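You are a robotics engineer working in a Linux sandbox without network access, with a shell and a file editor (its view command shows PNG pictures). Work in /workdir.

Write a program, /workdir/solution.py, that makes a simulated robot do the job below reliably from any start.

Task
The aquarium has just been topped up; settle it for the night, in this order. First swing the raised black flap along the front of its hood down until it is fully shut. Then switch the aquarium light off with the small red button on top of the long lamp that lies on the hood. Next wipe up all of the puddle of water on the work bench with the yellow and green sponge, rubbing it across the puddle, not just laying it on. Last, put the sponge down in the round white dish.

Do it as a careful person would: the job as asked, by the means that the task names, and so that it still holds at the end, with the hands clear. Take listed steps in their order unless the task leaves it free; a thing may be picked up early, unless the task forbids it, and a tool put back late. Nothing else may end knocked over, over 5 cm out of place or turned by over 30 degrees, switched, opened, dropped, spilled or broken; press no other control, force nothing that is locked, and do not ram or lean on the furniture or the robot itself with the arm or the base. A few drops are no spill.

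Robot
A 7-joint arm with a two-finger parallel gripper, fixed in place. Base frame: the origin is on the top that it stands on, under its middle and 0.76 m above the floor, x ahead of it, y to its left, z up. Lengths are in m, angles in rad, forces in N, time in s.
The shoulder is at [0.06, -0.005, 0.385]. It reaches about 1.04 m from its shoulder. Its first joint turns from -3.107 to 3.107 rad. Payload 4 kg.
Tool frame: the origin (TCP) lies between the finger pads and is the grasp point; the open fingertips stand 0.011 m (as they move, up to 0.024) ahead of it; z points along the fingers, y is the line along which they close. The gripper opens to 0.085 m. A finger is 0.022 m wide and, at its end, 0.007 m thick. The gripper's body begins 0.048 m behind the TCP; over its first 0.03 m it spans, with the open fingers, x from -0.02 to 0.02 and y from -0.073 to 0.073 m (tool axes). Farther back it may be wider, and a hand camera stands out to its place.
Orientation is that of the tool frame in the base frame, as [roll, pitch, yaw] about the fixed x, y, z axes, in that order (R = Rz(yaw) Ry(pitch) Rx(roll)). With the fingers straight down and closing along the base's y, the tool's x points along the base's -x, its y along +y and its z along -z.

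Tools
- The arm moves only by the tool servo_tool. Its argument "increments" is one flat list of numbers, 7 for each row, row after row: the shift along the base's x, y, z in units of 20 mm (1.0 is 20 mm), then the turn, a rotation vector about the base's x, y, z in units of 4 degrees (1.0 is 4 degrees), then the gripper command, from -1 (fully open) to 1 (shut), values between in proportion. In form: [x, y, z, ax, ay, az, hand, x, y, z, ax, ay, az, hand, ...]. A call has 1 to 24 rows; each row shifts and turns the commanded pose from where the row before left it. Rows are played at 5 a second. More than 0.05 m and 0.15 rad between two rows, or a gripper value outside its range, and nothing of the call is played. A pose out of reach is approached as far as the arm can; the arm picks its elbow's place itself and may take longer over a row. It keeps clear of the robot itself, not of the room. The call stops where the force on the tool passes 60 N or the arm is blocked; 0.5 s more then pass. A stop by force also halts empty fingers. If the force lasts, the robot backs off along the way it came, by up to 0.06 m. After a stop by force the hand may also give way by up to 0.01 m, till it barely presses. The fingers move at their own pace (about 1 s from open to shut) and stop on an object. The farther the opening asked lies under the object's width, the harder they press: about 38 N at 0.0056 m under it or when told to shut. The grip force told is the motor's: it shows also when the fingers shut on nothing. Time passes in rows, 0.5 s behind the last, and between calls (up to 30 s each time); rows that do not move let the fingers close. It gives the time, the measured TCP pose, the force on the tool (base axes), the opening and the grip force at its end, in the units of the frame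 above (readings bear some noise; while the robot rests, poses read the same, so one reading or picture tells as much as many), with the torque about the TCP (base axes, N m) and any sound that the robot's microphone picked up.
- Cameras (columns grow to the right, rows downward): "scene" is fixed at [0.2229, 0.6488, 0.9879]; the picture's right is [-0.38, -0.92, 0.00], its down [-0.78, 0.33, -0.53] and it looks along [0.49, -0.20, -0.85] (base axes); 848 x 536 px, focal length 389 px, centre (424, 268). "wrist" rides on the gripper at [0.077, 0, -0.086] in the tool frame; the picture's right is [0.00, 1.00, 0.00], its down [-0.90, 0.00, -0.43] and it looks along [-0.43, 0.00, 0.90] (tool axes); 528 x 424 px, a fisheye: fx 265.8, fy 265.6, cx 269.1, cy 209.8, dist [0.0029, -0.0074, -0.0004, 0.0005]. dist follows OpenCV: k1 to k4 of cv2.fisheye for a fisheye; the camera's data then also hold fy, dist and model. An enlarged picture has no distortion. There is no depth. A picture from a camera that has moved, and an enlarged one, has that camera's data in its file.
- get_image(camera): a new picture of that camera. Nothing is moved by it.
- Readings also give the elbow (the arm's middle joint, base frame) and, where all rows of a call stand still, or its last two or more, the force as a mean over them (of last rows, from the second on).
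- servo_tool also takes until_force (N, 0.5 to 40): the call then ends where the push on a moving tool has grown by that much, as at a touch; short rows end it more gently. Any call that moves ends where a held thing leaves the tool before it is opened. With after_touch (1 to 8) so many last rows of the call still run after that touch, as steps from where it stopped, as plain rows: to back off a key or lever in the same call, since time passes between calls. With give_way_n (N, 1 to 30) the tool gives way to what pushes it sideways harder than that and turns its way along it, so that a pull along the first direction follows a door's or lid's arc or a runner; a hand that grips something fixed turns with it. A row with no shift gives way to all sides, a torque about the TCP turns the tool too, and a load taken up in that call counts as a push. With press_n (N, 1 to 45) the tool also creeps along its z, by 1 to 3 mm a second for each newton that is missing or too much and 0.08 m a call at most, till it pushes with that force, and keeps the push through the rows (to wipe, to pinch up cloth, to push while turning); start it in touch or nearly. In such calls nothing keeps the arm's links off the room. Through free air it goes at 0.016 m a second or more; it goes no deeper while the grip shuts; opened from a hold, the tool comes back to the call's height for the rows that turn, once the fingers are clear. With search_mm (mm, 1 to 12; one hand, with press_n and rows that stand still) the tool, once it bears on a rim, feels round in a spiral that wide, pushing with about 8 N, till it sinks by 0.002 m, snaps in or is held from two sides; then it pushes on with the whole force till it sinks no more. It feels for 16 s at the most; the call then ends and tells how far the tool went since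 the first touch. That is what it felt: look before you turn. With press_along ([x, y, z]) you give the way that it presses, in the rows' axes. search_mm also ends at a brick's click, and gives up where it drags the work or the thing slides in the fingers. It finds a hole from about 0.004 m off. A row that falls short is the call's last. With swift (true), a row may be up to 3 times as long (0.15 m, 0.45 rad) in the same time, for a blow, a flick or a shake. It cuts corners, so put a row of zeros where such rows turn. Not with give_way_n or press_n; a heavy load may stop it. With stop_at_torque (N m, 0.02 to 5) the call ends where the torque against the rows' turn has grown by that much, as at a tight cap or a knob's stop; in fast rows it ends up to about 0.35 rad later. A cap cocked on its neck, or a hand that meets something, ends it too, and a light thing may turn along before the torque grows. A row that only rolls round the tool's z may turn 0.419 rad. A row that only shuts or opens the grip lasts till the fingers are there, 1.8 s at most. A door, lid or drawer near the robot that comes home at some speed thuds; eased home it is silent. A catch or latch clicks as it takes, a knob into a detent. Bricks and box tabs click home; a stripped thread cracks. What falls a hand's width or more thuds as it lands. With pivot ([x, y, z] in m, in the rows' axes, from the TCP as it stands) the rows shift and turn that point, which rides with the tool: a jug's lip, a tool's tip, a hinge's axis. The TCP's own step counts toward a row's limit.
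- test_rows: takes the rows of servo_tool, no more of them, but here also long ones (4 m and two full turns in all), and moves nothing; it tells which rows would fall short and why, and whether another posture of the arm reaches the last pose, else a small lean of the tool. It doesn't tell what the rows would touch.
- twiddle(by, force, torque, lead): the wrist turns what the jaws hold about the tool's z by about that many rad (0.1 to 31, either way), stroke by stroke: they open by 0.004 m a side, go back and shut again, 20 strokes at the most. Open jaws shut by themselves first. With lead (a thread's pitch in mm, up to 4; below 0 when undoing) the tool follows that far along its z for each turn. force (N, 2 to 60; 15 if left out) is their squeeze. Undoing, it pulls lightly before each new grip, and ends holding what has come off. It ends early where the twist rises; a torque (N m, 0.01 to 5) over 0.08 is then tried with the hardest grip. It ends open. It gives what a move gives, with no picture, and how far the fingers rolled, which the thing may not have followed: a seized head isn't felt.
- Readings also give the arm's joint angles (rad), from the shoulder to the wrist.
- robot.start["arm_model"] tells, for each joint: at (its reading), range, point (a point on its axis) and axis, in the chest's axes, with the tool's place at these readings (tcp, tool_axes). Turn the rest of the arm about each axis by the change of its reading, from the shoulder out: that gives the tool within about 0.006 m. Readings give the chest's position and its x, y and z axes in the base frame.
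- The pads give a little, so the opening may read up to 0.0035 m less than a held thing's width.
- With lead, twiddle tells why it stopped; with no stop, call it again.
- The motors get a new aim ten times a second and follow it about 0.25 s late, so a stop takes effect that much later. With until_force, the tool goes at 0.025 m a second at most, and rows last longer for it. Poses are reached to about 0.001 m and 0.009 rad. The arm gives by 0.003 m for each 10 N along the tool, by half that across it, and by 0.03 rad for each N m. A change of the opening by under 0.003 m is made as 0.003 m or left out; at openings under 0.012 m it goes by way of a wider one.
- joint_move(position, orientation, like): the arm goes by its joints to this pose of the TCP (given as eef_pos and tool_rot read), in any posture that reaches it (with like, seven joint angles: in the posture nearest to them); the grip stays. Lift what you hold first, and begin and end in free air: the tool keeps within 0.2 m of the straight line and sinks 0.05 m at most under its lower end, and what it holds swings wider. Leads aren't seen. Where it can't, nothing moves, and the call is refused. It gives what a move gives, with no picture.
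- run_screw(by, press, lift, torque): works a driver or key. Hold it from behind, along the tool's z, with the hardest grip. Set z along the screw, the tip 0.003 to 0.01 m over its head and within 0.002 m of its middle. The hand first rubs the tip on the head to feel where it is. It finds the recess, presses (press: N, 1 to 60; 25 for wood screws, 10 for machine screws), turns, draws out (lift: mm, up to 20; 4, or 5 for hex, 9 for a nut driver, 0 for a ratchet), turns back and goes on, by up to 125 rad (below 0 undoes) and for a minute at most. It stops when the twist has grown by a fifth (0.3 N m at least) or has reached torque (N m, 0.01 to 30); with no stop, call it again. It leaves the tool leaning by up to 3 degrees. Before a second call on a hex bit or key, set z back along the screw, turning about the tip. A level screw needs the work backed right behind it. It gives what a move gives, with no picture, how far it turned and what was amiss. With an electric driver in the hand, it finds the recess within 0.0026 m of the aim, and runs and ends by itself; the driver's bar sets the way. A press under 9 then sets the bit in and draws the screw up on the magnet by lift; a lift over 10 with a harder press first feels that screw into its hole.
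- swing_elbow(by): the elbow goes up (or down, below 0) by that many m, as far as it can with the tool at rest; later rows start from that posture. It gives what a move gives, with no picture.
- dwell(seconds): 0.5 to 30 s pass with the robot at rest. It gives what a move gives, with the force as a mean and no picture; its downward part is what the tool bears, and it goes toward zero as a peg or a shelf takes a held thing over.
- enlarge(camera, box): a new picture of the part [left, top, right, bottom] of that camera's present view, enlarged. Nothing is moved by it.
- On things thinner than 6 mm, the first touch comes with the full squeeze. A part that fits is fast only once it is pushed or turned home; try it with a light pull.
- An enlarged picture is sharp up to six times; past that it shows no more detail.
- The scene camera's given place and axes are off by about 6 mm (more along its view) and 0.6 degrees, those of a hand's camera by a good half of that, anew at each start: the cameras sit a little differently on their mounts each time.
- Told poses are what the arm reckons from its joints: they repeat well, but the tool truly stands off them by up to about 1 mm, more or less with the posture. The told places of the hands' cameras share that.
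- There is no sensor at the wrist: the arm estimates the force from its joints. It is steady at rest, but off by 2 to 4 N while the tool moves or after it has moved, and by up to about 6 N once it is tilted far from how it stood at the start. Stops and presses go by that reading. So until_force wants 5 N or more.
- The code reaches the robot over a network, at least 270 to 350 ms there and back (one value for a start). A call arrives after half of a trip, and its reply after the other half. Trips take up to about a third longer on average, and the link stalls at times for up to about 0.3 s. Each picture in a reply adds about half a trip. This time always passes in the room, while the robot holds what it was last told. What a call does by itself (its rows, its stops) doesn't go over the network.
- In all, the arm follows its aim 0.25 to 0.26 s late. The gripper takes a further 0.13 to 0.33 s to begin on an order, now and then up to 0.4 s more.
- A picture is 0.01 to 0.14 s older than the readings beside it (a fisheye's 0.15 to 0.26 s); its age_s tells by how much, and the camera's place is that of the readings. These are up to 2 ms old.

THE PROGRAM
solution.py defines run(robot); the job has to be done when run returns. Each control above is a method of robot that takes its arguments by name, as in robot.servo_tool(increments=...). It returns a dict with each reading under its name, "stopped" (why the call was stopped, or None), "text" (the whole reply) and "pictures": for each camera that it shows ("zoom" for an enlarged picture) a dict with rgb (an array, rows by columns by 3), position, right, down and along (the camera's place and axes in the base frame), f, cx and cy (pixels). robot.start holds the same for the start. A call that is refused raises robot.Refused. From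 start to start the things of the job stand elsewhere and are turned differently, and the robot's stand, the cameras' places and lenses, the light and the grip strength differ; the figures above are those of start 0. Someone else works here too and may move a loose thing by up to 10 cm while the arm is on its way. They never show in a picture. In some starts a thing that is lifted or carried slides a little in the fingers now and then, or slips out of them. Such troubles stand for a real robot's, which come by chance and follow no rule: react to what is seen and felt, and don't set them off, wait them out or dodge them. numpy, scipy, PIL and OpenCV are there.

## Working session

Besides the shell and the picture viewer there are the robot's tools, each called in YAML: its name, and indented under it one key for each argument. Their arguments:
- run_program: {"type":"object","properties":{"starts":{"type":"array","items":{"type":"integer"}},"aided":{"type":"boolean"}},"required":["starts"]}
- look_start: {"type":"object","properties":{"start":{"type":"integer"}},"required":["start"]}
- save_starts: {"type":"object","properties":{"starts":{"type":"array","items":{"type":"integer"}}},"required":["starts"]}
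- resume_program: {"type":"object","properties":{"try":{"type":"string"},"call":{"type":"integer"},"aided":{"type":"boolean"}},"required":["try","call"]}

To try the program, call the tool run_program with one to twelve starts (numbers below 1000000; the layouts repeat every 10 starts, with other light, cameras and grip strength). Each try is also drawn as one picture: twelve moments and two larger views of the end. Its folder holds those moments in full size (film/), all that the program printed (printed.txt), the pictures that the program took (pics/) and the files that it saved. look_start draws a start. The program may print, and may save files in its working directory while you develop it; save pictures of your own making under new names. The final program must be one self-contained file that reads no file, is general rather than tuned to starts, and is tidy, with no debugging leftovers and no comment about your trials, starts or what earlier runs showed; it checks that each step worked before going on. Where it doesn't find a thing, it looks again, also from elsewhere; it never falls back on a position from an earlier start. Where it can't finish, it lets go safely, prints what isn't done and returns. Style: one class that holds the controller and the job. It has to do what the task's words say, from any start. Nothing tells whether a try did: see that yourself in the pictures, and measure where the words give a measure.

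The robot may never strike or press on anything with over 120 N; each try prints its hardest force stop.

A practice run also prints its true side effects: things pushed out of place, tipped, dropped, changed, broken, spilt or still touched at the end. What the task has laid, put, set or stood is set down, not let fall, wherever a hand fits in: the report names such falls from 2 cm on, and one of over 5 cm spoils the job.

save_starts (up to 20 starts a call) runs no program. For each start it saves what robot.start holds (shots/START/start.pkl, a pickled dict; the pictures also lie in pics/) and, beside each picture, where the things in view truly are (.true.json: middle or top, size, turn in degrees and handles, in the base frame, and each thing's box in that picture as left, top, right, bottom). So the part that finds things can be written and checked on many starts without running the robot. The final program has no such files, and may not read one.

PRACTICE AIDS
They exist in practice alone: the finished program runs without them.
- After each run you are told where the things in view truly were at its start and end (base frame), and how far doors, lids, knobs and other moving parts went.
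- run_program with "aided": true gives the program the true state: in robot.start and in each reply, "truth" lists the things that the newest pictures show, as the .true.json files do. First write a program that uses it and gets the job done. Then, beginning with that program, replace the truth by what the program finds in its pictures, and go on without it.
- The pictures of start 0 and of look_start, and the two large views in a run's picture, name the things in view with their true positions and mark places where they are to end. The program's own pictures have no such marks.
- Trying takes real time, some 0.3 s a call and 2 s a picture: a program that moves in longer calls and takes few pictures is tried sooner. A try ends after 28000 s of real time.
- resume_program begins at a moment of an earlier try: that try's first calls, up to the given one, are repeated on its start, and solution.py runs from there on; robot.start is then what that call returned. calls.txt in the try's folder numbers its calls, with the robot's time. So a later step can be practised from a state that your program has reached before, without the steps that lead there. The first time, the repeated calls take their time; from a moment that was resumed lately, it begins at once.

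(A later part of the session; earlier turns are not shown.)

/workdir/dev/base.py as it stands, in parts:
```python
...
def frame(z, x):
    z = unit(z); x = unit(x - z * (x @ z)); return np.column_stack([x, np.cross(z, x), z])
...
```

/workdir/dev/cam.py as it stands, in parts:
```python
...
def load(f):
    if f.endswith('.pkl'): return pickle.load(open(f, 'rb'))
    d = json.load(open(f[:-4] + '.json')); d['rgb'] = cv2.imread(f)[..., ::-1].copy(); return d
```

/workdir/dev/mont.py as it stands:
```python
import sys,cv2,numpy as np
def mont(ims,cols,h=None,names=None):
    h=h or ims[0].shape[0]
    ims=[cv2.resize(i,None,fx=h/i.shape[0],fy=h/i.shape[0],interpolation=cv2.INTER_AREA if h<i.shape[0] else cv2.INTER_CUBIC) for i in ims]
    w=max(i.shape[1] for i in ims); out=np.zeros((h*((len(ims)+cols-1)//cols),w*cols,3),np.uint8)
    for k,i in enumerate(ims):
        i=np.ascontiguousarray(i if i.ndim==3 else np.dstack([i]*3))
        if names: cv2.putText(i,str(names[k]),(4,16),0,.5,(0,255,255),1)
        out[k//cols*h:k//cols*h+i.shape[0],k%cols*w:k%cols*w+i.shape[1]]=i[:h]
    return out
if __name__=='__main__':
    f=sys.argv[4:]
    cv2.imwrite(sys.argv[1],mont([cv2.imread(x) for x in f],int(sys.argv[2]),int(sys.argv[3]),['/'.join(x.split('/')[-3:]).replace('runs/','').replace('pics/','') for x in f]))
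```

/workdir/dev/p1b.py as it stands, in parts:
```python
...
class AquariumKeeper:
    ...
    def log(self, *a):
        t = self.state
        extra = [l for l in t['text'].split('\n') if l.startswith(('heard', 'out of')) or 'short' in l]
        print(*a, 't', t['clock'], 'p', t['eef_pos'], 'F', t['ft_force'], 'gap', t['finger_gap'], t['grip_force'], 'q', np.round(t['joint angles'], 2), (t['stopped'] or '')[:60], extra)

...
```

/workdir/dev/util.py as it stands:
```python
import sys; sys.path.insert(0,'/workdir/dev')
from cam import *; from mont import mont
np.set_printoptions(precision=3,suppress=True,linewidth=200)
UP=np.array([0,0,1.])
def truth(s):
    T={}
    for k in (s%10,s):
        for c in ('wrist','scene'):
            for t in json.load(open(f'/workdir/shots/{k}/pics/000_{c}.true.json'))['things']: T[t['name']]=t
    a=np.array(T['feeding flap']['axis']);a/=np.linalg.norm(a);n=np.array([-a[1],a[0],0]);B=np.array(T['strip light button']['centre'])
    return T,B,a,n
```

View /workdir/v/m.png

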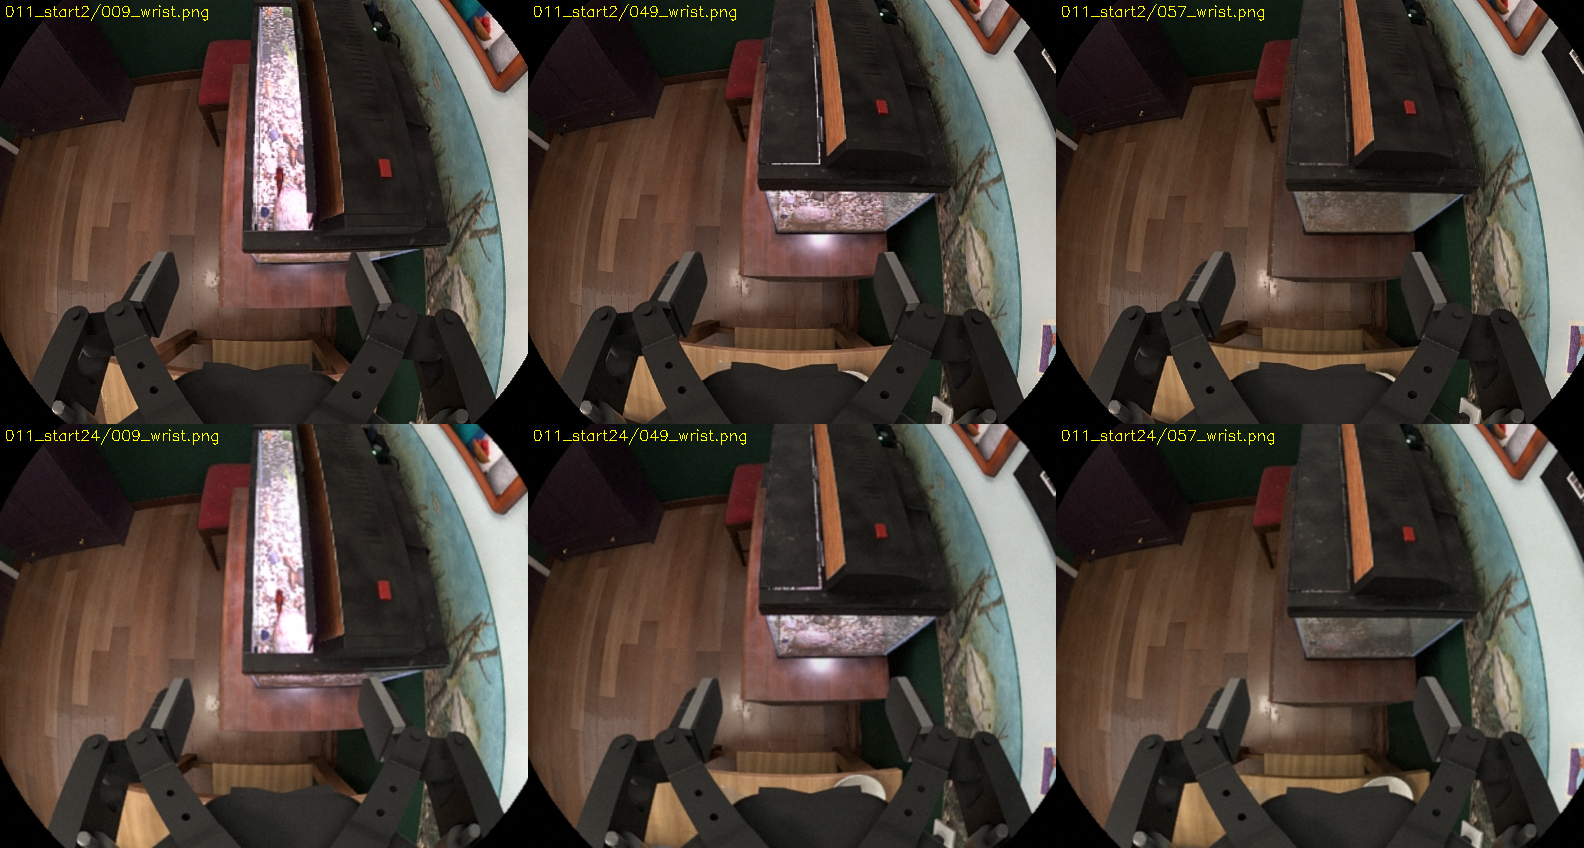

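```bash
cd /workdir; cat > dev/head.py <<'E'
"""Settles an aquarium for the night: flap shut, light off, puddle wiped up, sponge in its dish."""
import cv2
import numpy as np
from scipy.spatial.transform import Rotation

UP = np.array([0.0, 0.0, 1.0])
FLAT = np.array([1.0, 1.0, 0.0])


def unit(v):
    return np.asarray(v, float) / np.linalg.norm(v)


def heading(angle):
    return np.array([np.cos(angle), np.sin(angle), 0.0])


def bearing(v):
    return float(np.arctan2(v[1], v[0]))


def wrap(angle):
    return (angle + np.pi) % (2 * np.pi) - np.pi


def hand_axes(facing, pitch):
    """Tool axes with the camera toward `facing` and the fingers pitched that way from straight down."""
    z = facing * np.sin(pitch) - UP * np.cos(pitch)
    x = facing * np.cos(pitch) + UP * np.sin(pitch)
    return np.column_stack([x, np.cross(z, x), z])


def disc(radius):
    return cv2.getStructuringElement(cv2.MORPH_ELLIPSE, (2 * radius + 1, 2 * radius + 1))


def blur(image, sigma):
    return cv2.GaussianBlur(image.astype(np.float32), (0, 0), sigma)


def grown(mask, cells):
    """The mask widened by so many cells, or narrowed if they are negative."""
    return (cv2.dilate if cells > 0 else cv2.erode)(mask.astype(np.uint8), disc(abs(cells))) > 0


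def blobs(mask, least, most):
    """The connected parts of a mask that have between `least` and `most` cells."""
    count, labels, stats, _ = cv2.connectedComponentsWithStats(mask.astype(np.uint8), connectivity=4)
    return [labels == i for i in range(1, count) if least <= stats[i, cv2.CC_STAT_AREA] <= most]


def require(condition, trouble):
    if not condition:
        raise RuntimeError(trouble)


class AquariumKeeper:
    # The hand: its widest opening, and the leading edge of the fingertips in the tool frame.
    WIDEST = 0.085
    TIP_EDGE = np.array([-0.011, 0.0, 0.023])

    # The hood, measured from the light button: toward the front of the tank, and upward.
    BUTTON_SIZE = 0.016
    LAMP_FRONT, LAMP_UP = 0.028, -0.003
    HINGE_FRONT, HINGE_UP = 0.074, -0.052
    OPENING_FRONT = 0.143
    FLAP_ANGLE = np.radians(85)

    def __init__(self, robot):
        self.robot = robot
        self.state = robot.start
        self.opening = self.WIDEST
        self.shoulder = np.array(robot.start["arm_model"]["point"][1]) + robot.start["chest position"]
        self.button = self.along = self.front = None

    # ------------------------------------------------------------------ motion

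    @property
    def tcp(self):
        return np.array(self.state["eef_pos"], float)

    @property
    def axes(self):
        return Rotation.from_euler("xyz", self.state["tool_rot"]).as_matrix()

    @property
    def command(self):
        return 1 - 2 * self.opening / self.WIDEST

    def rows(self, path, step, turn=0.13):
        """Servo rows that lead from the present pose through a list of (position, axes)."""
        rows, (p0, r0) = [], (self.tcp, self.axes)
        for p1, r1 in path:
            shift, spin = p1 - p0, Rotation.from_matrix(r1 @ r0.T).as_rotvec()
            n = max(1, int(np.ceil(max(np.linalg.norm(shift) / step, np.linalg.norm(spin) / turn))))
            rows += [[*(shift / n / 0.02), *(np.degrees(spin) / n / 4), self.command]] * n
            p0, r0 = p1, r1
        return rows

    def play(self, rows, **options):
        """Plays the rows; False if the arm was stopped or fell short."""
        for i in range(0, len(rows), 24):
            self.state = self.robot.servo_tool(increments=np.ravel(rows[i:i + 24]).tolist(), **options)
            if self.state["stopped"] or "out of reach" in self.state["text"]:
                return False
        return True

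    def follow(self, path, step=0.04, **options):
        return self.play(self.rows(path, step), **options)

    def move(self, position, axes=None, step=0.04, **options):
        return self.follow([(position, self.axes if axes is None else axes)], step, **options)

    def set_fingers(self, opening):
        self.opening = opening
        self.play([[0.0] * 6 + [self.command]] * 2)

    def around(self, azimuth, radius, height):
        return self.shoulder * FLAT + heading(azimuth) * radius + UP * height

    def outward_pose(self, azimuth, radius, height, pitch):
        return self.around(azimuth, radius, height), hand_axes(heading(azimuth), pitch)

    def unfold(self, azimuth, radius, height, pitch):
        """Goes to an outward pose in the plain posture: elbow up and forward, wrist unrolled."""
        for extra in (0.0, 0.03, 0.06):
            position, axes = self.outward_pose(azimuth, radius + extra, height + extra, pitch)
            try:
                self.state = self.robot.joint_move(position=position.tolist(),
                                                   orientation=Rotation.from_matrix(axes).as_euler("xyz").tolist(),
                                                   like=[azimuth, 0.0, 0.0, 1.7, 0.0, 1.44 - pitch, 0.0])
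                return
            except self.robot.Refused:
                continue
        roll = self.axes[:, 2] * self.state["joint angles"][6]
        self.play([[0.0, 0.0, 0.0, *np.degrees(roll) / 24 / 4, self.command]] * 24)
        self.move(*self.outward_pose(azimuth, radius, height, pitch))

    # ------------------------------------------------------------------ cameras

    def picture(self, camera="wrist"):
        return self.robot.get_image(camera=camera)["pictures"][camera]

    @staticmethod
    def lens(pic):
        axes = np.array([pic["right"], pic["down"], pic["along"]], float)
        return axes, np.array([pic["f"], pic.get("fy", pic["f"])]), np.array([pic["cx"], pic["cy"]])

    @staticmethod
    def bend(pic, angle):
        return angle * np.polyval([*pic["dist"][::-1], 1.0], angle * angle)

    def pixel(self, pic, points):
        axes, focal, centre = self.lens(pic)
        q = (np.asarray(points, float) - pic["position"]) @ axes.T
        if pic.get("model") == "fisheye":
            off = np.maximum(np.hypot(q[..., 0], q[..., 1]), 1e-9)
            scale = self.bend(pic, np.minimum(np.arctan2(off, q[..., 2]), 1.6)) / off
        else:
            scale = 1 / np.maximum(q[..., 2], 1e-3)
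        return q[..., :2] * scale[..., None] * focal + centre

    def ray(self, pic, pixels):
        axes, focal, centre = self.lens(pic)
        m = (np.asarray(pixels, float) - centre) / focal
        off = np.maximum(np.linalg.norm(m, axis=-1, keepdims=True), 1e-9)
        if pic.get("model") == "fisheye":
            angle = off
            for _ in range(5):
                angle = angle + off - self.bend(pic, angle)
        else:
            angle = np.arctan(off)
        return np.concatenate([m / off * np.sin(angle), np.cos(angle)], -1) @ axes

    def sample(self, pic, image, points):
        """The values of an image made from the picture at a grid of points; 0 outside the picture."""
        uv = self.pixel(pic, points).astype(np.float32)
        return cv2.remap(image, uv[..., 0], uv[..., 1], cv2.INTER_LINEAR)

    @staticmethod
    def meet(origins, rays):
        """The point nearest to all rays, and by how much they miss it."""
        across = [np.eye(3) - np.outer(d, d) for d in rays]
        point = np.linalg.lstsq(sum(across), sum(m @ o for m, o in zip(across, origins)), rcond=None)[0]
        return point, max(np.linalg.norm(m @ (point - o)) for m, o in zip(across, origins))

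    # ------------------------------------------------------------------ finding the aquarium

    def find_tank(self, pics):
        """The azimuth of the place where the pictures show bright, pinkish, grainy gravel, or None."""
        steps = np.arange(-1.1, 1.1, 0.02)
        x, y = np.meshgrid(steps, steps)
        votes = np.zeros(x.shape)
        for pic in pics:
            r, g, b = cv2.split(blur(pic["rgb"], 2))
            grey = pic["rgb"].mean(2)
            grain = blur(np.abs(blur(grey, 0.8) - blur(grey, 2.5)), 3)
            gravel = blur((g > 100) & (r > g) & (b > 0.95 * g) & (r + b > 2.06 * g) & (grain > 4), 12)
            for z in (0.1, 0.2):
                votes += self.sample(pic, gravel, np.dstack([x, y, np.full(x.shape, z)])) / 2
        votes[np.abs(np.hypot(x, y) - 0.8) > 0.3] = 0
        best = np.unravel_index(votes.argmax(), votes.shape)
        return bearing([x[best], y[best]] - self.shoulder[:2]) if votes[best] > 0.3 else None

    def red_spots(self, pic):
        """The ray to each small red spot on a dark ground, with the angle that it spans."""
        r, g, b = cv2.split(blur(pic["rgb"], 0.7))
        redness = r - np.maximum(g, b)
        spots = []
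        for blob in blobs((redness > 0.3 * r) & (redness > 25), 10, 2500):
            halo = grown(blob, 2)
            ring = grown(blob, 3 + int(0.6 * blob.sum() ** 0.5)) & ~halo
            level = np.percentile(redness[blob], 75)
            if np.percentile(redness[ring], 90) < 0.3 * level and np.percentile(r[ring], 90) < 0.8 * np.median(r[blob]):
                v, u = np.nonzero(halo & (redness > 0.5 * level))
                spots.append((self.ray(pic, [u.mean(), v.mean()]), np.sqrt(len(u)) / pic["f"]))
        return spots

    def find_button(self, first, second):
        """The red spot of the button's size that both pictures agree on, or None."""
        found, others = [], self.red_spots(second)
        for ray1, span1 in self.red_spots(first):
            for ray2, span2 in others:
                point, miss = self.meet([first["position"], second["position"]], [ray1, ray2])
                sizes = [span1 * (point - first["position"]) @ ray1, span2 * (point - second["position"]) @ ray2]
                misfit = np.abs(np.array(sizes) - self.BUTTON_SIZE)
                if miss < 0.005 and misfit.max() < 0.006 and np.linalg.norm(point - self.shoulder) < 1.0:
                    found.append((miss + misfit.mean(), point))
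        return min(found, key=lambda f: f[0])[1] if found else None

    def hood_strips(self, pic, light, frame, offsets):
        """The brightness along lines on the hood that run at these offsets in front of the button."""
        button, along, front = frame
        stations = np.arange(-0.03, 0.3, 0.01)
        points = button + UP * self.HINGE_UP + stations[:, None, None] * along + np.asarray(offsets)[:, None] * front
        return stations, self.sample(pic, light, points)

    def opening_glow(self, pic, light, frame):
        """How much brighter than the lamp's housing the place of the hood's opening is."""
        strips = self.hood_strips(pic, light, frame, [0.0, 0.02, 0.11, 0.12, 0.13])[1]
        return np.percentile(strips[:, 2:].mean(1), 25) - np.percentile(strips[:, :2], 75)

    def find_hood(self, pic, button):
        """The hood's long and forward directions from the front edge of its lit opening, or None."""
        light = blur(pic["rgb"].min(2), 0.7)
        turns = bearing(button - self.shoulder) + np.radians(np.arange(-90, 91, 1.5))
        frames = [(button, heading(turn), heading(turn + side * np.pi / 2)) for turn in turns for side in (1, -1)]
        _, along, front = frame = max(frames, key=lambda f: self.opening_glow(pic, light, f))
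        if self.opening_glow(pic, light, frame) < 50:
            return None
        offsets = np.arange(0.11, 0.18, 0.0005)
        for _ in range(2):
            stations, strips = self.hood_strips(pic, light, (button, along, front), offsets)
            strips = blur(strips, 1.5)
            dark = strips < 0.5 * np.percentile(strips[:, :40], 75, axis=1, keepdims=True)
            edge = offsets[cv2.erode(dark.astype(np.uint8), np.ones((1, 9), np.uint8), anchor=(0, 0)).argmax(1)]
            i, j = np.triu_indices(len(edge), 8)
            slope = np.median((edge[j] - edge[i]) / (stations[j] - stations[i]))
            offset = np.median(edge - slope * stations)
            straight = np.mean(np.abs(edge - offset - slope * stations) < 0.003)
            along, front = unit(along + slope * front), unit(front - slope * along)
        return (along, front) if straight > 0.6 and abs(offset - self.OPENING_FRONT) < 0.012 else None

    def sight_hood(self, poses):
        """Looks from one pose after another until two pictures give the button and the hood's directions."""
        pics = []
        for pose in poses:
            self.move(*pose)
            latest = self.picture()
            for earlier in pics:
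                button = self.find_button(earlier, latest)
                hood = button is not None and (self.find_hood(earlier, button) or self.find_hood(latest, button))
                if hood:
                    self.button, (self.along, self.front) = button, hood
                    return True
            pics.append(latest)
        return False

    def hood_point(self, along, front, up):
        return self.button + self.along * along + self.front * front + UP * up

    def locate_hood(self):
        pitch = np.radians(47)
        pics = list(self.robot.start["pictures"].values())
        azimuth = self.find_tank(pics)
        for turn in (0.0, 1.0, -1.0):
            if azimuth is None:
                self.unfold(turn, 0.4, 0.65, pitch)
                pics.append(self.picture())
                azimuth = self.find_tank(pics)
        require(azimuth is not None, "the aquarium was not found")
        self.unfold(azimuth + 0.1, 0.56, 0.58, pitch)
        far = [self.outward_pose(azimuth + turn, 0.56, 0.58, pitch) for turn in (0.1, -0.1, 0.25, -0.25)]
        require(self.sight_hood(far), "the light button and the open flap were not found")
        places = (-0.11, 0.12, 0.12), (-0.06, 0.02, 0.09), (-0.08, 0.1, 0.09), (-0.12, 0.02, 0.12)
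        near = [(self.hood_point(*place), hand_axes(self.along, np.radians(40))) for place in places]
        require(self.sight_hood(near), "the light button was not found again from close by")
        height = self.tap(0.0, self.LAMP_FRONT, self.LAMP_UP, margin=0.02, force=7)
        require(height is not None, "the lamp was not felt where it was seen")
        self.button[2] += height - self.LAMP_UP

    # ------------------------------------------------------------------ flap and light

    def tap(self, along, front, up, margin, force):
        """Presses down on the hood with shut fingers and lifts off; the height at which they bore, or None."""
        axes = hand_axes(self.along, np.radians(35))
        goal = self.hood_point(along, front, up) - axes @ self.TIP_EDGE
        above = goal + UP * (0.05 - min(up, 0.0) / 2)
        self.opening = 0.0
        require(self.move(above, axes), "the hand did not get above the hood")
        self.set_fingers(0.0)
        self.move(goal + UP * margin, axes)
        self.move(goal - UP * margin, axes, step=0.003, until_force=force)
        height = up + (self.tcp - goal)[2] if self.state["stopped"] else None
        self.move(above, axes)
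        return height

    def astride_flap(self, angle, reach):
        """The pose with one fingertip on each face of the flap at this angle, `reach` from its hinge."""
        outward = self.front * np.cos(angle) + UP * np.sin(angle)
        lean = np.radians(30)
        z = self.along * np.sin(lean) - outward * np.cos(lean)
        x = self.along * np.cos(lean) + outward * np.sin(lean)
        axes = np.column_stack([x, np.cross(z, x), z])
        return self.hood_point(-0.01, self.HINGE_FRONT, self.HINGE_UP) + outward * reach - axes @ self.TIP_EDGE, axes

    def lower_flap(self, angle):
        """Takes the flap loosely between the fingers, swings it, and lets it slide home off the lower one."""
        clear = self.astride_flap(angle, 0.095)
        self.opening = 0.03
        self.follow([(self.hood_point(-0.03, self.HINGE_FRONT, 0.08), clear[1]), clear])
        if not self.move(*self.astride_flap(angle, 0.053), step=0.005, until_force=8):
            self.move(*clear)
            return
        arc = [self.astride_flap(a, 0.053) for a in np.linspace(angle, np.pi / 4, 9)[1:]]
        position, axes = arc[-1]
        ramp = [(position + self.front * ahead + UP * up, axes) for ahead, up in ((0.01, -0.02), (0.033, -0.022))]
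        if self.follow(arc, step=0.006, until_force=15):
            self.follow(ramp, step=0.002, until_force=10)
        self.follow([(self.tcp + self.front * 0.01, self.axes), (self.tcp + self.front * 0.02 + UP * 0.09, self.axes)])

    def view_tank(self):
        self.opening = self.WIDEST
        self.move(self.hood_point(-0.2, 0.1, 0.12), hand_axes(self.along, np.radians(42)))
        return self.picture()

    def shut_flap(self):
        self.locate_hood()
        for change in (0, -10, 10, -20):
            self.lower_flap(self.FLAP_ANGLE + np.radians(change))
            pic = self.view_tank()
            if self.opening_glow(pic, blur(pic["rgb"].min(2), 0.7), (self.button, self.along, self.front)) > 30:
                continue
            for force in (8, 20):
                height = self.tap(0.0, 0.13, self.HINGE_UP, margin=0.015, force=force)
                if height is not None and abs(height - self.HINGE_UP) < 0.004:
                    return
        raise RuntimeError("the flap did not come down flat")

    def tank_brightness(self):
        """The brightness of the tank's end glass."""
        glass = [[self.hood_point(-0.07, front, up) for front in np.linspace(0.0, 0.12, 25)]
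                 for up in np.linspace(-0.26, -0.14, 25)]
        pic = self.view_tank()
        return float(self.sample(pic, pic["rgb"].mean(2).astype(np.float32), np.array(glass)).mean())

    def switch_light_off(self):
        lit = self.tank_brightness()
        for front, force in ((0.0, 10), (0.0, 18), (0.006, 18), (-0.006, 18), (0.0, 30), (0.0, 40)):
            self.tap(0.0, front, 0.0, margin=0.015 + force * 0.0002, force=force)
            if self.tank_brightness() < 0.75 * lit:
                return
        raise RuntimeError("the tank stayed lit")
E
cat > dev/debug.py <<'E'


class Debug(AquariumKeeper):
    def play(self, rows, **options):
        ok = super().play(rows, **options)
        t = self.state
        extra = [l[:150] for l in t['text'].split('\n') if l.startswith(('heard', 'out of')) or 'short' in l]
        self.note('servo', len(rows), options, 't', t['clock'], 'p', t['eef_pos'], 'F', t['ft_force'], 'gap', t['finger_gap'], t['grip_force'], 'q', np.round(t['joint angles'], 2), (t['stopped'] or '')[:110], extra)
        return ok

    def note(self, *a):
        with open('log.txt', 'a') as f:
            print(*a, file=f)

    def __getattribute__(self, name):
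        v = super().__getattribute__(name)
        if name in ('unfold', 'find_tank', 'find_button', 'find_hood', 'tap', 'tank_brightness', 'lower_flap', 'shut_flap', 'switch_light_off', 'find_sponge', 'find_dish', 'take_sponge', 'rub', 'set_down', 'wipe_puddle', 'put_sponge_away', 'holding', 'plan_strokes', 'free_facing'):
            def w(*a, **k):
                r = v(*a, **k)
                np.set_printoptions(precision=4, suppress=True, linewidth=250)
                self.note('==', name, '->', ' '.join(str(r).split())[:200], 't', self.state['clock'], 'q', np.round(self.state['joint angles'], 2) if name == 'unfold' else '')
                return r
            return w
        return v
E
cat > dev/collect.py <<'E'


def run(robot):
    k = Debug(robot)
    k.shut_flap(); k.switch_light_off()
    az = bearing(k.hood_point(0.1, 0.06, 0) - k.shoulder)
    k.move(*k.outward_pose(az, 0.4, 0.45, 0.1)); 
    r = robot.get_image(camera='wrist')
    T = {t['name']: t for t in r['truth']}
    k.note('truth', T)
    S = np.array(T['sponge']['centre'])
    k.move(*k.outward_pose(bearing(S - k.shoulder), 0.36, 0.28, 0.0)); k.picture()
    P = k.hood_point(-0.44, 0.26, 0); az = bearing(P - k.shoulder)
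    k.move(*k.outward_pose(az - 0.55, 0.27, 0.1, -0.26)); k.picture()
    print('done', k.state['clock'])
E
cat dev/head.py dev/debug.py dev/collect.py > solution.py; python3 -c "import solution"
```

```text
(no output)
```

run_program:
  starts: [0,2,3,4]
  aided: true

```text
start 0: the program ran to its end; ended at 79 s after 41 calls; force stops 0; side effects: sponge was laid on the spill, not wiped over it; picture: runs/012_start0/film.png
truly, at the start (base frame, m): feeding flap middle [0.876, 0.365, 0.373], turned to 85.0 degrees (shut 0.0, open 100.0); strip light button middle [0.814, 0.192, 0.385], slid to -0.0 (shut 0.0, open 0.003); sponge middle [0.391, -0.08, 0.016]; plastic dish middle [0.502, -0.163, 0.025], turned -135.0 degrees; red goldfish middle [0.74, 0.272, 0.302], turned 49.0 degrees
truly, at the end (base frame, m): feeding flap middle [0.85, 0.39, 0.332], turned to -0.0 degrees (shut 0.0, open 100.0); strip light button middle [0.814, 0.192, 0.385], slid to -0.0 (shut 0.0, open 0.003); sponge middle [0.391, -0.08, 0.016]; plastic dish middle [0.502, -0.163, 0.025], turned -135.0 degrees; fish flakes middle [0.417, -0.29, 0.055], turned -135.0 degrees; short woodgrain strip middle [0.088, -0.149, 0.004], turned -135.0 degrees; strip light plug middle [0.593, -0.31, 0.14], turned -135.0 degrees; wide woodgrain strip middle [0.048, -0.303, 0.004], turned -135.0 degrees; bare light housing middle [0.137, -0.392, 0.025], turned -135.0 degrees; long woodgrain strip middle [0.016, -0.27, 0.004], turned -135.0 degrees; waxed backing board middle [0.014, -0.269, 0.002], turned -135.0 degrees; narrow woodgrain strip middle [-0.03, -0.224, 0.004], turned -135.0 degrees; roll of teak film middle [0.201, -0.498, 0.034], turned -134.0 degrees
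truly, parts that move: feeding flap turns from 0 (shut) to 100 (open) degrees: 85 at the start, -0 to 85 on the way, -0 at the end; strip light button slides from 0 (shut) to 3 (open) mm: -0 at the start, -0 to 1.3 on the way, -0 at the end; filter button slides from 0 (shut) to 3 (open) mm: -0 at the start, -0 to -0 on the way, -0 at the end
done 78.7

start 2: the program ran to its end; ended at 75 s after 41 calls; force stops 0; side effects: sponge was laid on the spill, not wiped over it; picture: runs/012_start2/film.png
truly, at the start (base frame, m): feeding flap middle [0.877, -0.362, 0.373], turned to 85.0 degrees (shut 0.0, open 100.0); strip light button middle [0.711, -0.44, 0.385], slid to -0.0 (shut 0.0, open 0.003); sponge middle [0.159, -0.21, 0.016]; plastic dish middle [0.251, -0.452, 0.025], turned -99.0 degrees
truly, at the end (base frame, m): feeding flap middle [0.877, -0.326, 0.332], turned to -0.0 degrees (shut 0.0, open 100.0); strip light button middle [0.711, -0.44, 0.385], slid to -0.0 (shut 0.0, open 0.003); sponge middle [0.159, -0.21, 0.016]; plastic dish middle [0.251, -0.452, 0.025], turned -99.0 degrees; short woodgrain strip middle [-0.043, -0.168, 0.004], turned -180.0 degrees; lid middle [0.09, -0.5, 0.104], turned 180.0 degrees; wide woodgrain strip middle [-0.18, -0.248, 0.004], turned -180.0 degrees; long woodgrain strip middle [-0.18, -0.202, 0.004], turned 180.0 degrees; waxed backing board middle [-0.18, -0.2, 0.002], turned 180.0 degrees; bare light housing middle [-0.18, -0.374, 0.025], turned 180.0 degrees; narrow woodgrain strip middle [-0.18, -0.137, 0.004], turned 180.0 degrees
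truly, parts that move: feeding flap turns from 0 (shut) to 100 (open) degrees: 85 at the start, -0 to 85 on the way, -0 at the end; strip light button slides from 0 (shut) to 3 (open) mm: -0 at the start, -0 to 1.9 on the way, -0 at the end; filter button slides from 0 (shut) to 3 (open) mm: -0 at the start, -0 to -0 on the way, -0 at the end
done 74.0

start 3: the program ran to its end; ended at 76 s after 41 calls; force stops 0; side effects: sponge was laid on the spill, not wiped over it; picture: runs/012_start3/film.png
truly, at the start (base frame, m): feeding flap middle [0.362, 0.827, 0.373], turned to 85.0 degrees (shut 0.0, open 100.0); strip light button middle [0.44, 0.661, 0.385], slid to -0.0 (shut 0.0, open 0.003); sponge middle [0.312, 0.132, 0.016]; plastic dish middle [0.47, 0.19, 0.025], turned -90.0 degrees; red goldfish middle [0.331, 0.665, 0.302], turned 94.0 degrees
truly, at the end (base frame, m): feeding flap middle [0.326, 0.827, 0.332], turned to -0.0 degrees (shut 0.0, open 100.0); strip light button middle [0.44, 0.662, 0.385], slid to -0.0 (shut 0.0, open 0.003); sponge middle [0.312, 0.132, 0.016]; plastic dish middle [0.47, 0.19, 0.025], turned -90.0 degrees; lid middle [0.5, 0.04, 0.104], turned -90.0 degrees; fish flakes middle [0.5, 0.04, 0.055], turned -90.0 degrees; short woodgrain strip middle [0.168, -0.093, 0.004], turned -90.0 degrees; strip light plug middle [0.638, 0.15, 0.14], turned -90.0 degrees; filter plug middle [0.638, 0.04, 0.14], turned -90.0 degrees; wide woodgrain strip middle [0.248, -0.23, 0.004], turned -90.0 degrees; bare light housing middle [0.374, -0.23, 0.025], turned -90.0 degrees; long woodgrain strip middle [0.202, -0.23, 0.004], turned -90.0 degrees; waxed backing board middle [0.2, -0.23, 0.002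], turned -90.0 degrees; narrow woodgrain strip middle [0.137, -0.23, 0.004], turned -90.0 degrees
truly, parts that move: feeding flap turns from 0 (shut) to 100 (open) degrees: 85 at the start, -0 to 85 on the way, -0 at the end; strip light button slides from 0 (shut) to 3 (open) mm: -0 at the start, -0 to 1.9 on the way, -0 at the end; filter button slides from 0 (shut) to 3 (open) mm: -0 at the start, -0 to -0 on the way, -0 at the end
done 75.4

start 4: the program ran to its end; ended at 81 s after 41 calls; force stops 0; side effects: sponge was laid on the spill, not wiped over it; picture: runs/012_start4/film.png
truly, at the start (base frame, m): feeding flap middle [0.877, -0.362, 0.373], turned to 85.0 degrees (shut 0.0, open 100.0); strip light button middle [0.711, -0.44, 0.385], slid to -0.0 (shut 0.0, open 0.003); sponge middle [0.175, -0.314, 0.016]; plastic dish middle [0.297, -0.469, 0.025], turned 86.0 degrees
truly, at the end (base frame, m): feeding flap middle [0.877, -0.326, 0.332], turned to -0.0 degrees (shut 0.0, open 100.0); sponge middle [0.175, -0.314, 0.016]; plastic dish middle [0.297, -0.469, 0.025], turned 86.0 degrees; short woodgrain strip middle [-0.043, -0.168, 0.004], turned -180.0 degrees; lid middle [0.09, -0.5, 0.104], turned 180.0 degrees; wide woodgrain strip middle [-0.18, -0.248, 0.004], turned 180.0 degrees; long woodgrain strip middle [-0.18, -0.202, 0.004], turned 180.0 degrees; waxed backing board middle [-0.18, -0.2, 0.002], turned 180.0 degrees; bare light housing middle [-0.18, -0.374, 0.025], turned 180.0 degrees; narrow woodgrain strip middle [-0.18, -0.137, 0.004], turned 180.0 degrees; strip light plug middle [0.2, -0.638, 0.14], turned 180.0 degrees; filter plug middle [0.09, -0.638, 0.14], turned 180.0 degrees
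truly, parts that move: feeding flap turns from 0 (shut) to 100 (open) degrees: 85 at the start, -0 to 85 on the way, -0 at the end; strip light button slides from 0 (shut) to 3 (open) mm: -0 at the start, -0 to 1.2 on the way, -0 at the end; filter button slides from 0 (shut) to 3 (open) mm: -0 at the start, -0 to -0 on the way, -0 at the end
done 80.8
```

```bash
cd /workdir; ls runs | tail -5; grep -v '^truth' runs/012_start0/log.txt | cut -c1-250; for s in 2 3 4; do grep -E '^==|thud|click' runs/012_start$s/log.txt | cut -c1-140; done
```

```text
011_start24
012_start0
012_start2
012_start3
012_start4
== find_tank -> 0.4194563201435635 t 0.0 q 
== unfold -> None t 8.4 q [ 0.37  0.05 -0.14  1.57 -0.01  0.71  0.02]
servo 1 {} t 9.5 p [0.5457, 0.2722, 0.5802] F [1.6, -1.4, -0.3] gap 0.0851 0.1 q [ 0.37  0.04 -0.14  1.57 -0.01  0.7   0.02]  []
servo 3 {} t 12.3 p [0.5922, 0.1716, 0.5799] F [4.5, -0.7, -0.3] gap 0.0851 0.0 q [ 0.26  0.04 -0.05  1.58 -0.01  0.7   0.02]  []
== find_button -> [0.8081 0.1946 0.3954] t 12.3 q 
== find_hood -> (array([0.7096, 0.7046, 0. ]), array([-0.7046, 0.7096, 0. ])) t 12.3 q 
servo 4 {} t 14.9 p [0.6456, 0.2022, 0.5156] F [2.6, -0.1, -0.1] gap 0.0851 0.0 q [-0.02  0.34 -0.23  1.33 -0.38  0.92  0.75]  []
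servo 3 {} t 16.9 p [0.751, 0.1663, 0.4849] F [2.7, -0.5, -0.3] gap 0.0851 0.2 q [-0.05  0.61 -0.21  0.99 -0.36  1.02  0.8 ]  []
== find_button -> [0.8106 0.1923 0.3926] t 16.9 q 
== find_hood -> (array([0.7073, 0.7069, 0. ]), array([-0.7069, 0.7073, 0. ])) t 16.9 q 
servo 2 {} t 19.3 p [0.7876, 0.2095, 0.4662] F [2.2, -0.6, -0.1] gap 0.0 8.1 q [ 0.09  0.78 -0.14  0.69 -0.27  1.17  0.67]  []
servo 2 {} t 21.4 p [0.788, 0.2091, 0.4656] F [2.0, -0.7, -1.3] gap 0.0 28.7 q [ 0.09  0.78 -0.14  0.69 -0.27  1.18  0.67]  []
servo 1 {} t 22.6 p [0.788, 0.2082, 0.4364] F [0.2, -0.4, -1.3] gap 0.0 28.9 q [ 0.08  0.78 -0.14  0.78 -0.27  1.09  0.69]  []
servo 14 {'until_force': 7} t 26.1 p [0.7882, 0.2095, 0.4075] F [2.1, -0.7, -0.3] gap 0.0 28.8 q [ 0.08  0.79 -0.16  0.86 -0.28  1.01  0.72] stopped in row 13: the force on the tool changed by as much as was asked; the commanded pose now lies on the 
servo 2 {} t 27.5 p [0.7877, 0.2095, 0.4658] F [0.9, -1.7, 0.1] gap 0.0 28.8 q [ 0.09  0.78 -0.14  0.68 -0.26  1.18  0.65]  []
== tap -> -0.010227844888271605 t 27.5 q 
servo 3 {} t 29.1 p [0.7421, 0.2434, 0.4541] F [0.1, -0.9, -1.2] gap 0.0301 0.0 q [ 0.23  0.67 -0.08  0.88 -0.14  1.09  0.56]  []
servo 9 {'until_force': 8} t 31.8 p [0.7446, 0.2404, 0.4109] F [2.5, -2.1, 0.8] gap 0.0301 0.1 q [ 0.21  0.69 -0.1   0.98 -0.16  0.98  0.6 ]  []
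servo 16 {'until_force': 15} t 35.9 p [0.7117, 0.2757, 0.3895] F [2.9, -0.7, -0.6] gap 0.0301 0.5 q [ 1.    0.64  0.62  1.52  0.54  0.39 -0.04]  []
servo 24 {'until_force': 10} t 41.5 p [0.6856, 0.3003, 0.3662] F [3.8, -1.5, -0.7] gap 0.0301 0.0 q [ 1.13  0.68  0.71  1.57  0.56  0.37 -0.16]  ['heard: thud']
servo 4 {} t 43.9 p [0.6713, 0.3149, 0.4556] F [3.1, 0.4, 1.2] gap 0.0301 0.1 q [ 1.12  0.56  0.62  1.43  0.53  0.61 -0.02]  []
== lower_flap -> None t 43.9 q 
servo 7 {} t 46.3 p [0.5986, 0.1214, 0.5064] F [2.9, -0.7, -1.2] gap 0.0851 0.1 q [ 0.02  0.2   0.11  1.57 -0.7   0.96  1.16]  []
servo 6 {} t 49.0 p [0.7151, 0.2823, 0.4326] F [1.7, -0.9, -0.3] gap 0.0 30.9 q [ 0.35  0.61  0.13  1.09 -0.46  0.95  0.7 ]  []
servo 2 {} t 50.2 p [0.7157, 0.2812, 0.4337] F [0.0, -0.8, 0.5] gap 0.0 30.7 q [ 0.35  0.61  0.13  1.09 -0.46  0.95  0.7 ]  []
servo 2 {} t 51.5 p [0.7161, 0.2808, 0.3741] F [2.2, -1.5, -0.2] gap 0.0 31.4 q [ 0.34  0.64  0.12  1.23 -0.52  0.79  0.79]  []
servo 11 {'until_force': 8} t 54.2 p [0.7159, 0.2811, 0.3592] F [2.9, -2.4, 1.1] gap 0.0 30.2 q [ 0.33  0.65  0.1   1.26 -0.53  0.74  0.82] stopped in row 9: the force on the tool changed by as much as was asked; the commanded pose now lies on the ro
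servo 2 {} t 55.4 p [0.7157, 0.2813, 0.4341] F [1.8, -1.0, -0.6] gap 0.0 30.5 q [ 0.36  0.61  0.14  1.1  -0.46  0.94  0.7 ]  []
== tap -> -0.051299999999999964 t 55.4 q 
== shut_flap -> None t 55.4 q 
servo 6 {} t 57.5 p [0.5978, 0.1223, 0.5054] F [2.6, -1.3, -2.1] gap 0.0851 0.0 q [-0.02  0.2   0.06  1.58 -0.69  0.96  1.16]  []
== tank_brightness -> 185.59495544433594 t 57.5 q 
servo 6 {} t 60.2 p [0.8087, 0.1895, 0.4604] F [1.4, -1.8, 0.6] gap 0.0 27.8 q [ 0.14  0.86  0.16  0.54 -0.52  1.3   0.74]  []
servo 2 {} t 61.6 p [0.8086, 0.1893, 0.4601] F [1.0, -1.3, -0.1] gap 0.0 27.8 q [ 0.14  0.85  0.16  0.55 -0.53  1.29  0.74]  []
servo 1 {} t 62.6 p [0.807, 0.1901, 0.4314] F [0.2, -1.3, 2.1] gap 0.0 28.2 q [ 0.14  0.83  0.14  0.7  -0.54  1.17  0.82]  []
servo 13 {'until_force': 10} t 66.0 p [0.8073, 0.1891, 0.4115] F [-0.8, -2.8, 2.1] gap 0.0 28.3 q [ 0.14  0.83  0.13  0.75 -0.53  1.12  0.84] stopped in row 12: the force on the tool changed by as much as was asked; the commanded pose now lies on the
servo 2 {} t 68.0 p [0.8076, 0.1892, 0.4588] F [0.2, -2.1, 0.3] gap 0.0 26.8 q [ 0.14  0.85  0.14  0.55 -0.51  1.29  0.74]  []
== tap -> 0.0010000000000000009 t 68.0 q 
servo 6 {} t 70.4 p [0.5977, 0.1209, 0.5057] F [2.3, -1.2, -0.1] gap 0.0851 0.0 q [-0.05  0.2   0.02  1.57 -0.68  0.95  1.13]  []
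== tank_brightness -> 88.07061004638672 t 70.4 q 
== switch_light_off -> None t 70.4 q 
servo 6 {} t 73.0 p [0.4325, 0.1428, 0.4498] F [2.1, -1.6, -0.4] gap 0.0851 0.1 q [ 0.59  0.13  0.26  1.59 -0.04  1.33  0.06]  []
servo 8 {} t 76.2 p [0.4119, -0.0842, 0.2806] F [0.2, 0.2, 0.4] gap 0.0851 0.0 q [ 0.18  0.3   0.53  1.98 -0.2   0.91  0.23]  []
servo 6 {} t 78.7 p [0.3186, -0.08, 0.0994] F [-0.8, -0.9, -0.6] gap 0.0851 0.1 q [-0.03  0.73  0.37  2.19 -0.43  0.56  0.46]  []
== find_tank -> -0.4689803777750362 t 0.0 q 
== unfold -> None t 8.5 q [-0.2   0.04  0.2   1.57 -0.04  0.7   0.04]
== find_button -> [ 0.7141 -0.4362 0.3803] t 11.4 q 
== find_hood -> (array([1. , 0.0016, 0. ]), array([-0.0016, 1. , 0. ])) t 11.4 q 
== find_button -> [ 0.7111 -0.435 0.381 ] t 15.9 q 
== find_hood -> (array([1. , 0.0028, 0. ]), array([-0.0028, 1. , 0. ])) t 15.9 q 
== tap -> 0.0020137956632034796 t 24.4 q 
servo 24 {'until_force': 10} t 38.2 p [0.6984, -0.272, 0.3662] F [-1.3, 0.7, -0.8] gap 0.0301 0.0 q [0.32 0.69 0.81 1.61 0.26 0.27 0.18]  ['
== lower_flap -> None t 39.8 q 
== tap -> -0.051 t 52.1 q 
== shut_flap -> None t 52.1 q 
== tank_brightness -> 163.45883178710938 t 54.1 q 
servo 13 {'until_force': 10} t 62.1 p [0.7076, -0.435, 0.4119] F [-0.1, -0.2, 3.1] gap 0.0 19.9 q [-0.67  0.88  0.27  0.65 -0.69  1.22  0.91
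== tap -> 0.0006999999999999784 t 63.4 q 
== tank_brightness -> 78.56305694580078 t 65.9 q 
== switch_light_off -> None t 65.9 q 
== find_tank -> 1.2477637218186186 t 0.0 q 
== unfold -> None t 6.5 q [ 1.36  0.04  0.04  1.57 -0.02  0.71  0.04]
== find_button -> [0.4365 0.6589 0.3816] t 9.5 q 
== find_hood -> (array([0.0094, 1. , 0. ]), array([-1. , 0.0094, 0. ])) t 9.5 q 
== find_button -> [0.4384 0.6618 0.3784] t 14.0 q 
== find_hood -> (array([0.0108, 0.9999, 0. ]), array([-0.9999, 0.0108, 0. ])) t 14.0 q 
== tap -> 0.004477054102643765 t 22.8 q 
servo 24 {'until_force': 10} t 37.1 p [0.2761, 0.6509, 0.3668] F [-2.8, 3.7, -0.4] gap 0.0299 0.0 q [ 2.    0.7   0.81  1.58  0.41  0.36 -0.
== lower_flap -> None t 40.3 q 
== tap -> -0.0515 t 52.3 q 
== shut_flap -> None t 52.3 q 
== tank_brightness -> 186.4841766357422 t 54.5 q 
servo 12 {'until_force': 10} t 62.7 p [0.4389, 0.658, 0.4116] F [-2.0, 3.2, 4.1] gap 0.0 11.4 q [ 0.75  0.82 -0.42  0.84 -0.04  1.01  0.61] 
== tap -> 0.0006000000000000449 t 64.1 q 
== tank_brightness -> 79.11776733398438 t 66.2 q 
== switch_light_off -> None t 66.2 q 
== find_tank -> -0.5662628238173621 t 0.0 q 
== unfold -> None t 8.0 q [-0.57  0.04 -0.09  1.57 -0.02  0.7   0.03]
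== find_button -> [ 0.7112 -0.4353 0.3948] t 11.8 q 
== find_hood -> (array([ 1. , -0.0007, 0. ]), array([0.0007, 1. , 0. ])) t 11.8 q 
== find_button -> [ 0.7106 -0.4366 0.3929] t 18.0 q 
== find_hood -> (array([1. , 0.0008, 0. ]), array([-0.0008, 1. , 0. ])) t 18.0 q 
== tap -> -0.010104186991606142 t 28.8 q 
servo 24 {'until_force': 10} t 42.8 p [0.6982, -0.2745, 0.3671] F [2.2, -1.4, 1.5] gap 0.03 0.0 q [0.28 0.67 0.74 1.61 0.42 0.28 0.04]  ['he
== lower_flap -> None t 44.5 q 
== tap -> -0.051199999999999975 t 57.5 q 
== shut_flap -> None t 57.5 q 
== tank_brightness -> 187.6562957763672 t 59.7 q 
servo 13 {'until_force': 10} t 67.9 p [0.7065, -0.4366, 0.4122] F [0.2, 1.3, 4.2] gap 0.0 22.9 q [-0.69  0.89  0.2   0.64 -0.62  1.21  0.89]
== tap -> 0.0013000000000000234 t 69.2 q 
== tank_brightness -> 108.67070007324219 t 72.2 q 
== switch_light_off -> None t 72.2 q 
```

```bash
cd /workdir; ls runs/012_start0/pics | grep png | tr '\n' ' '; python3 dev/mont.py v/m.png 3 380 $(for s in 0 2 3 4; do ls runs/012_start$s/pics/*wrist.png | tail -3; done)
```

```text
000_scene.png 000_wrist.png 004_wrist.png 006_wrist.png 009_wrist.png 011_wrist.png 027_wrist.png 036_wrist.png 045_wrist.png 048_wrist.png 050_wrist.png 053_wrist.png 
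```

View /workdir/v/m.png

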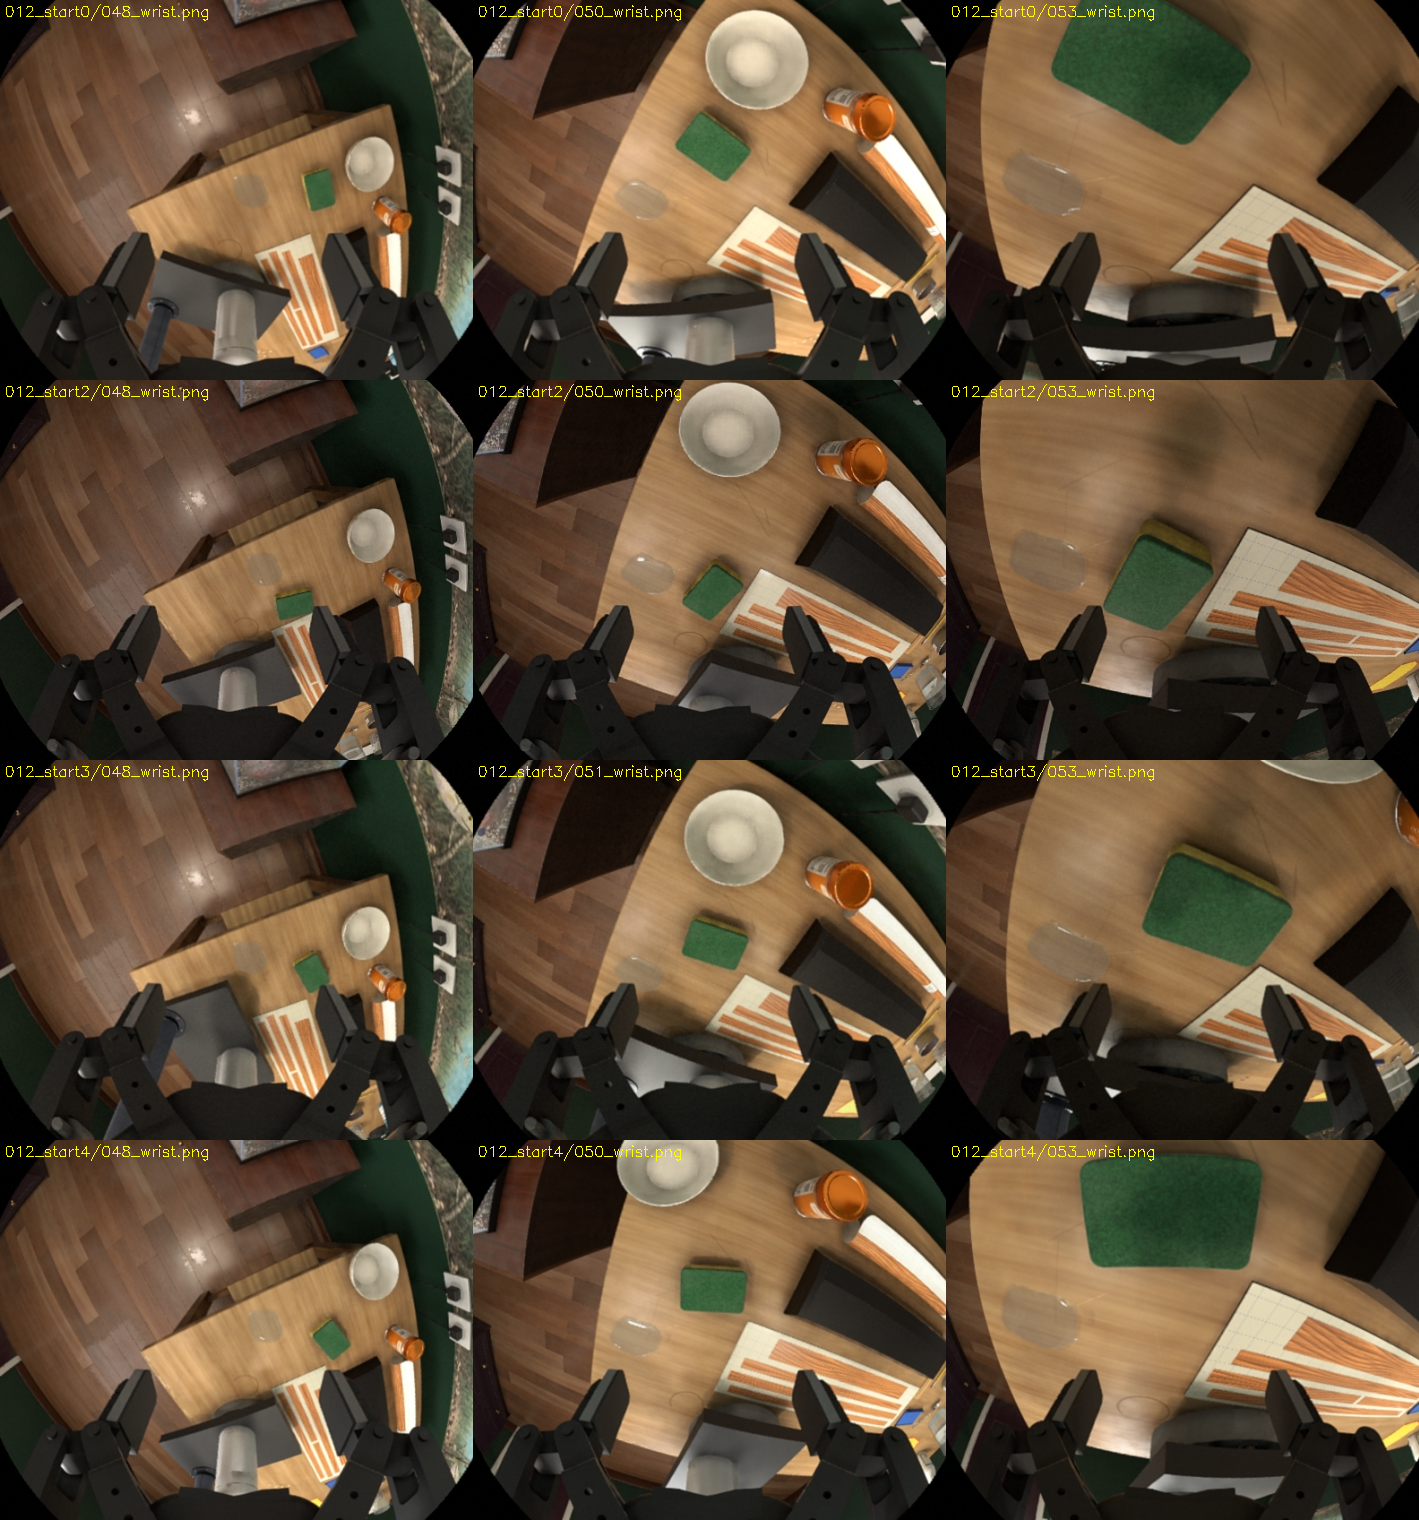

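```bash
cd /workdir; cat > dev/t8.py <<'E'
from util import *
import glob
from head import *
class R: start={'arm_model':{'point':[[0,0,0],[0.06,0,0]]},'chest position':np.array([0,0,0.385])}
k=AquariumKeeper(R)
ims=[]
for s,f in [(3,'runs/010_start3/pics/033_wrist.png'),(2,'runs/011_start2/pics/062_wrist.png'),(0,'runs/012_start0/pics/050_wrist.png'),(4,'runs/012_start4/pics/048_wrist.png')]:
    pic=load('/workdir/'+f); T,B,a,n=truth(s)
    P=B+a*-0.47+n*0.15;P[2]=0
    u,v=np.meshgrid(np.arange(-150,150),np.arange(-110,110))
    G=P-u[...,None]*0.002*n-v[...,None]*0.002*a
    im=k.sample(pic,pic['rgb'].astype(np.float32),G)
    L=np.log(blur(im,1.5)+4)
    ims+=[im[...,::-1].astype(np.uint8)]
    for F,lo,hi in ((L[...,2]-L[...,0],-1.0,-0.1),(L[...,1]-L[...,0],-0.55,-0.1),(L[...,1]-0.65*L[...,0]-0.35*L[...,2],-0.15,0.1),(L[...,1],3.8,5.5)):
        ims.append(cv2.applyColorMap(np.clip((F-lo)/(hi-lo)*255,0,255).astype(np.uint8),cv2.COLORMAP_TURBO))
cv2.imwrite('/workdir/v/m.png',mont(ims,5))
E
cd dev; python3 t8.py
```

```text
(no output)
```

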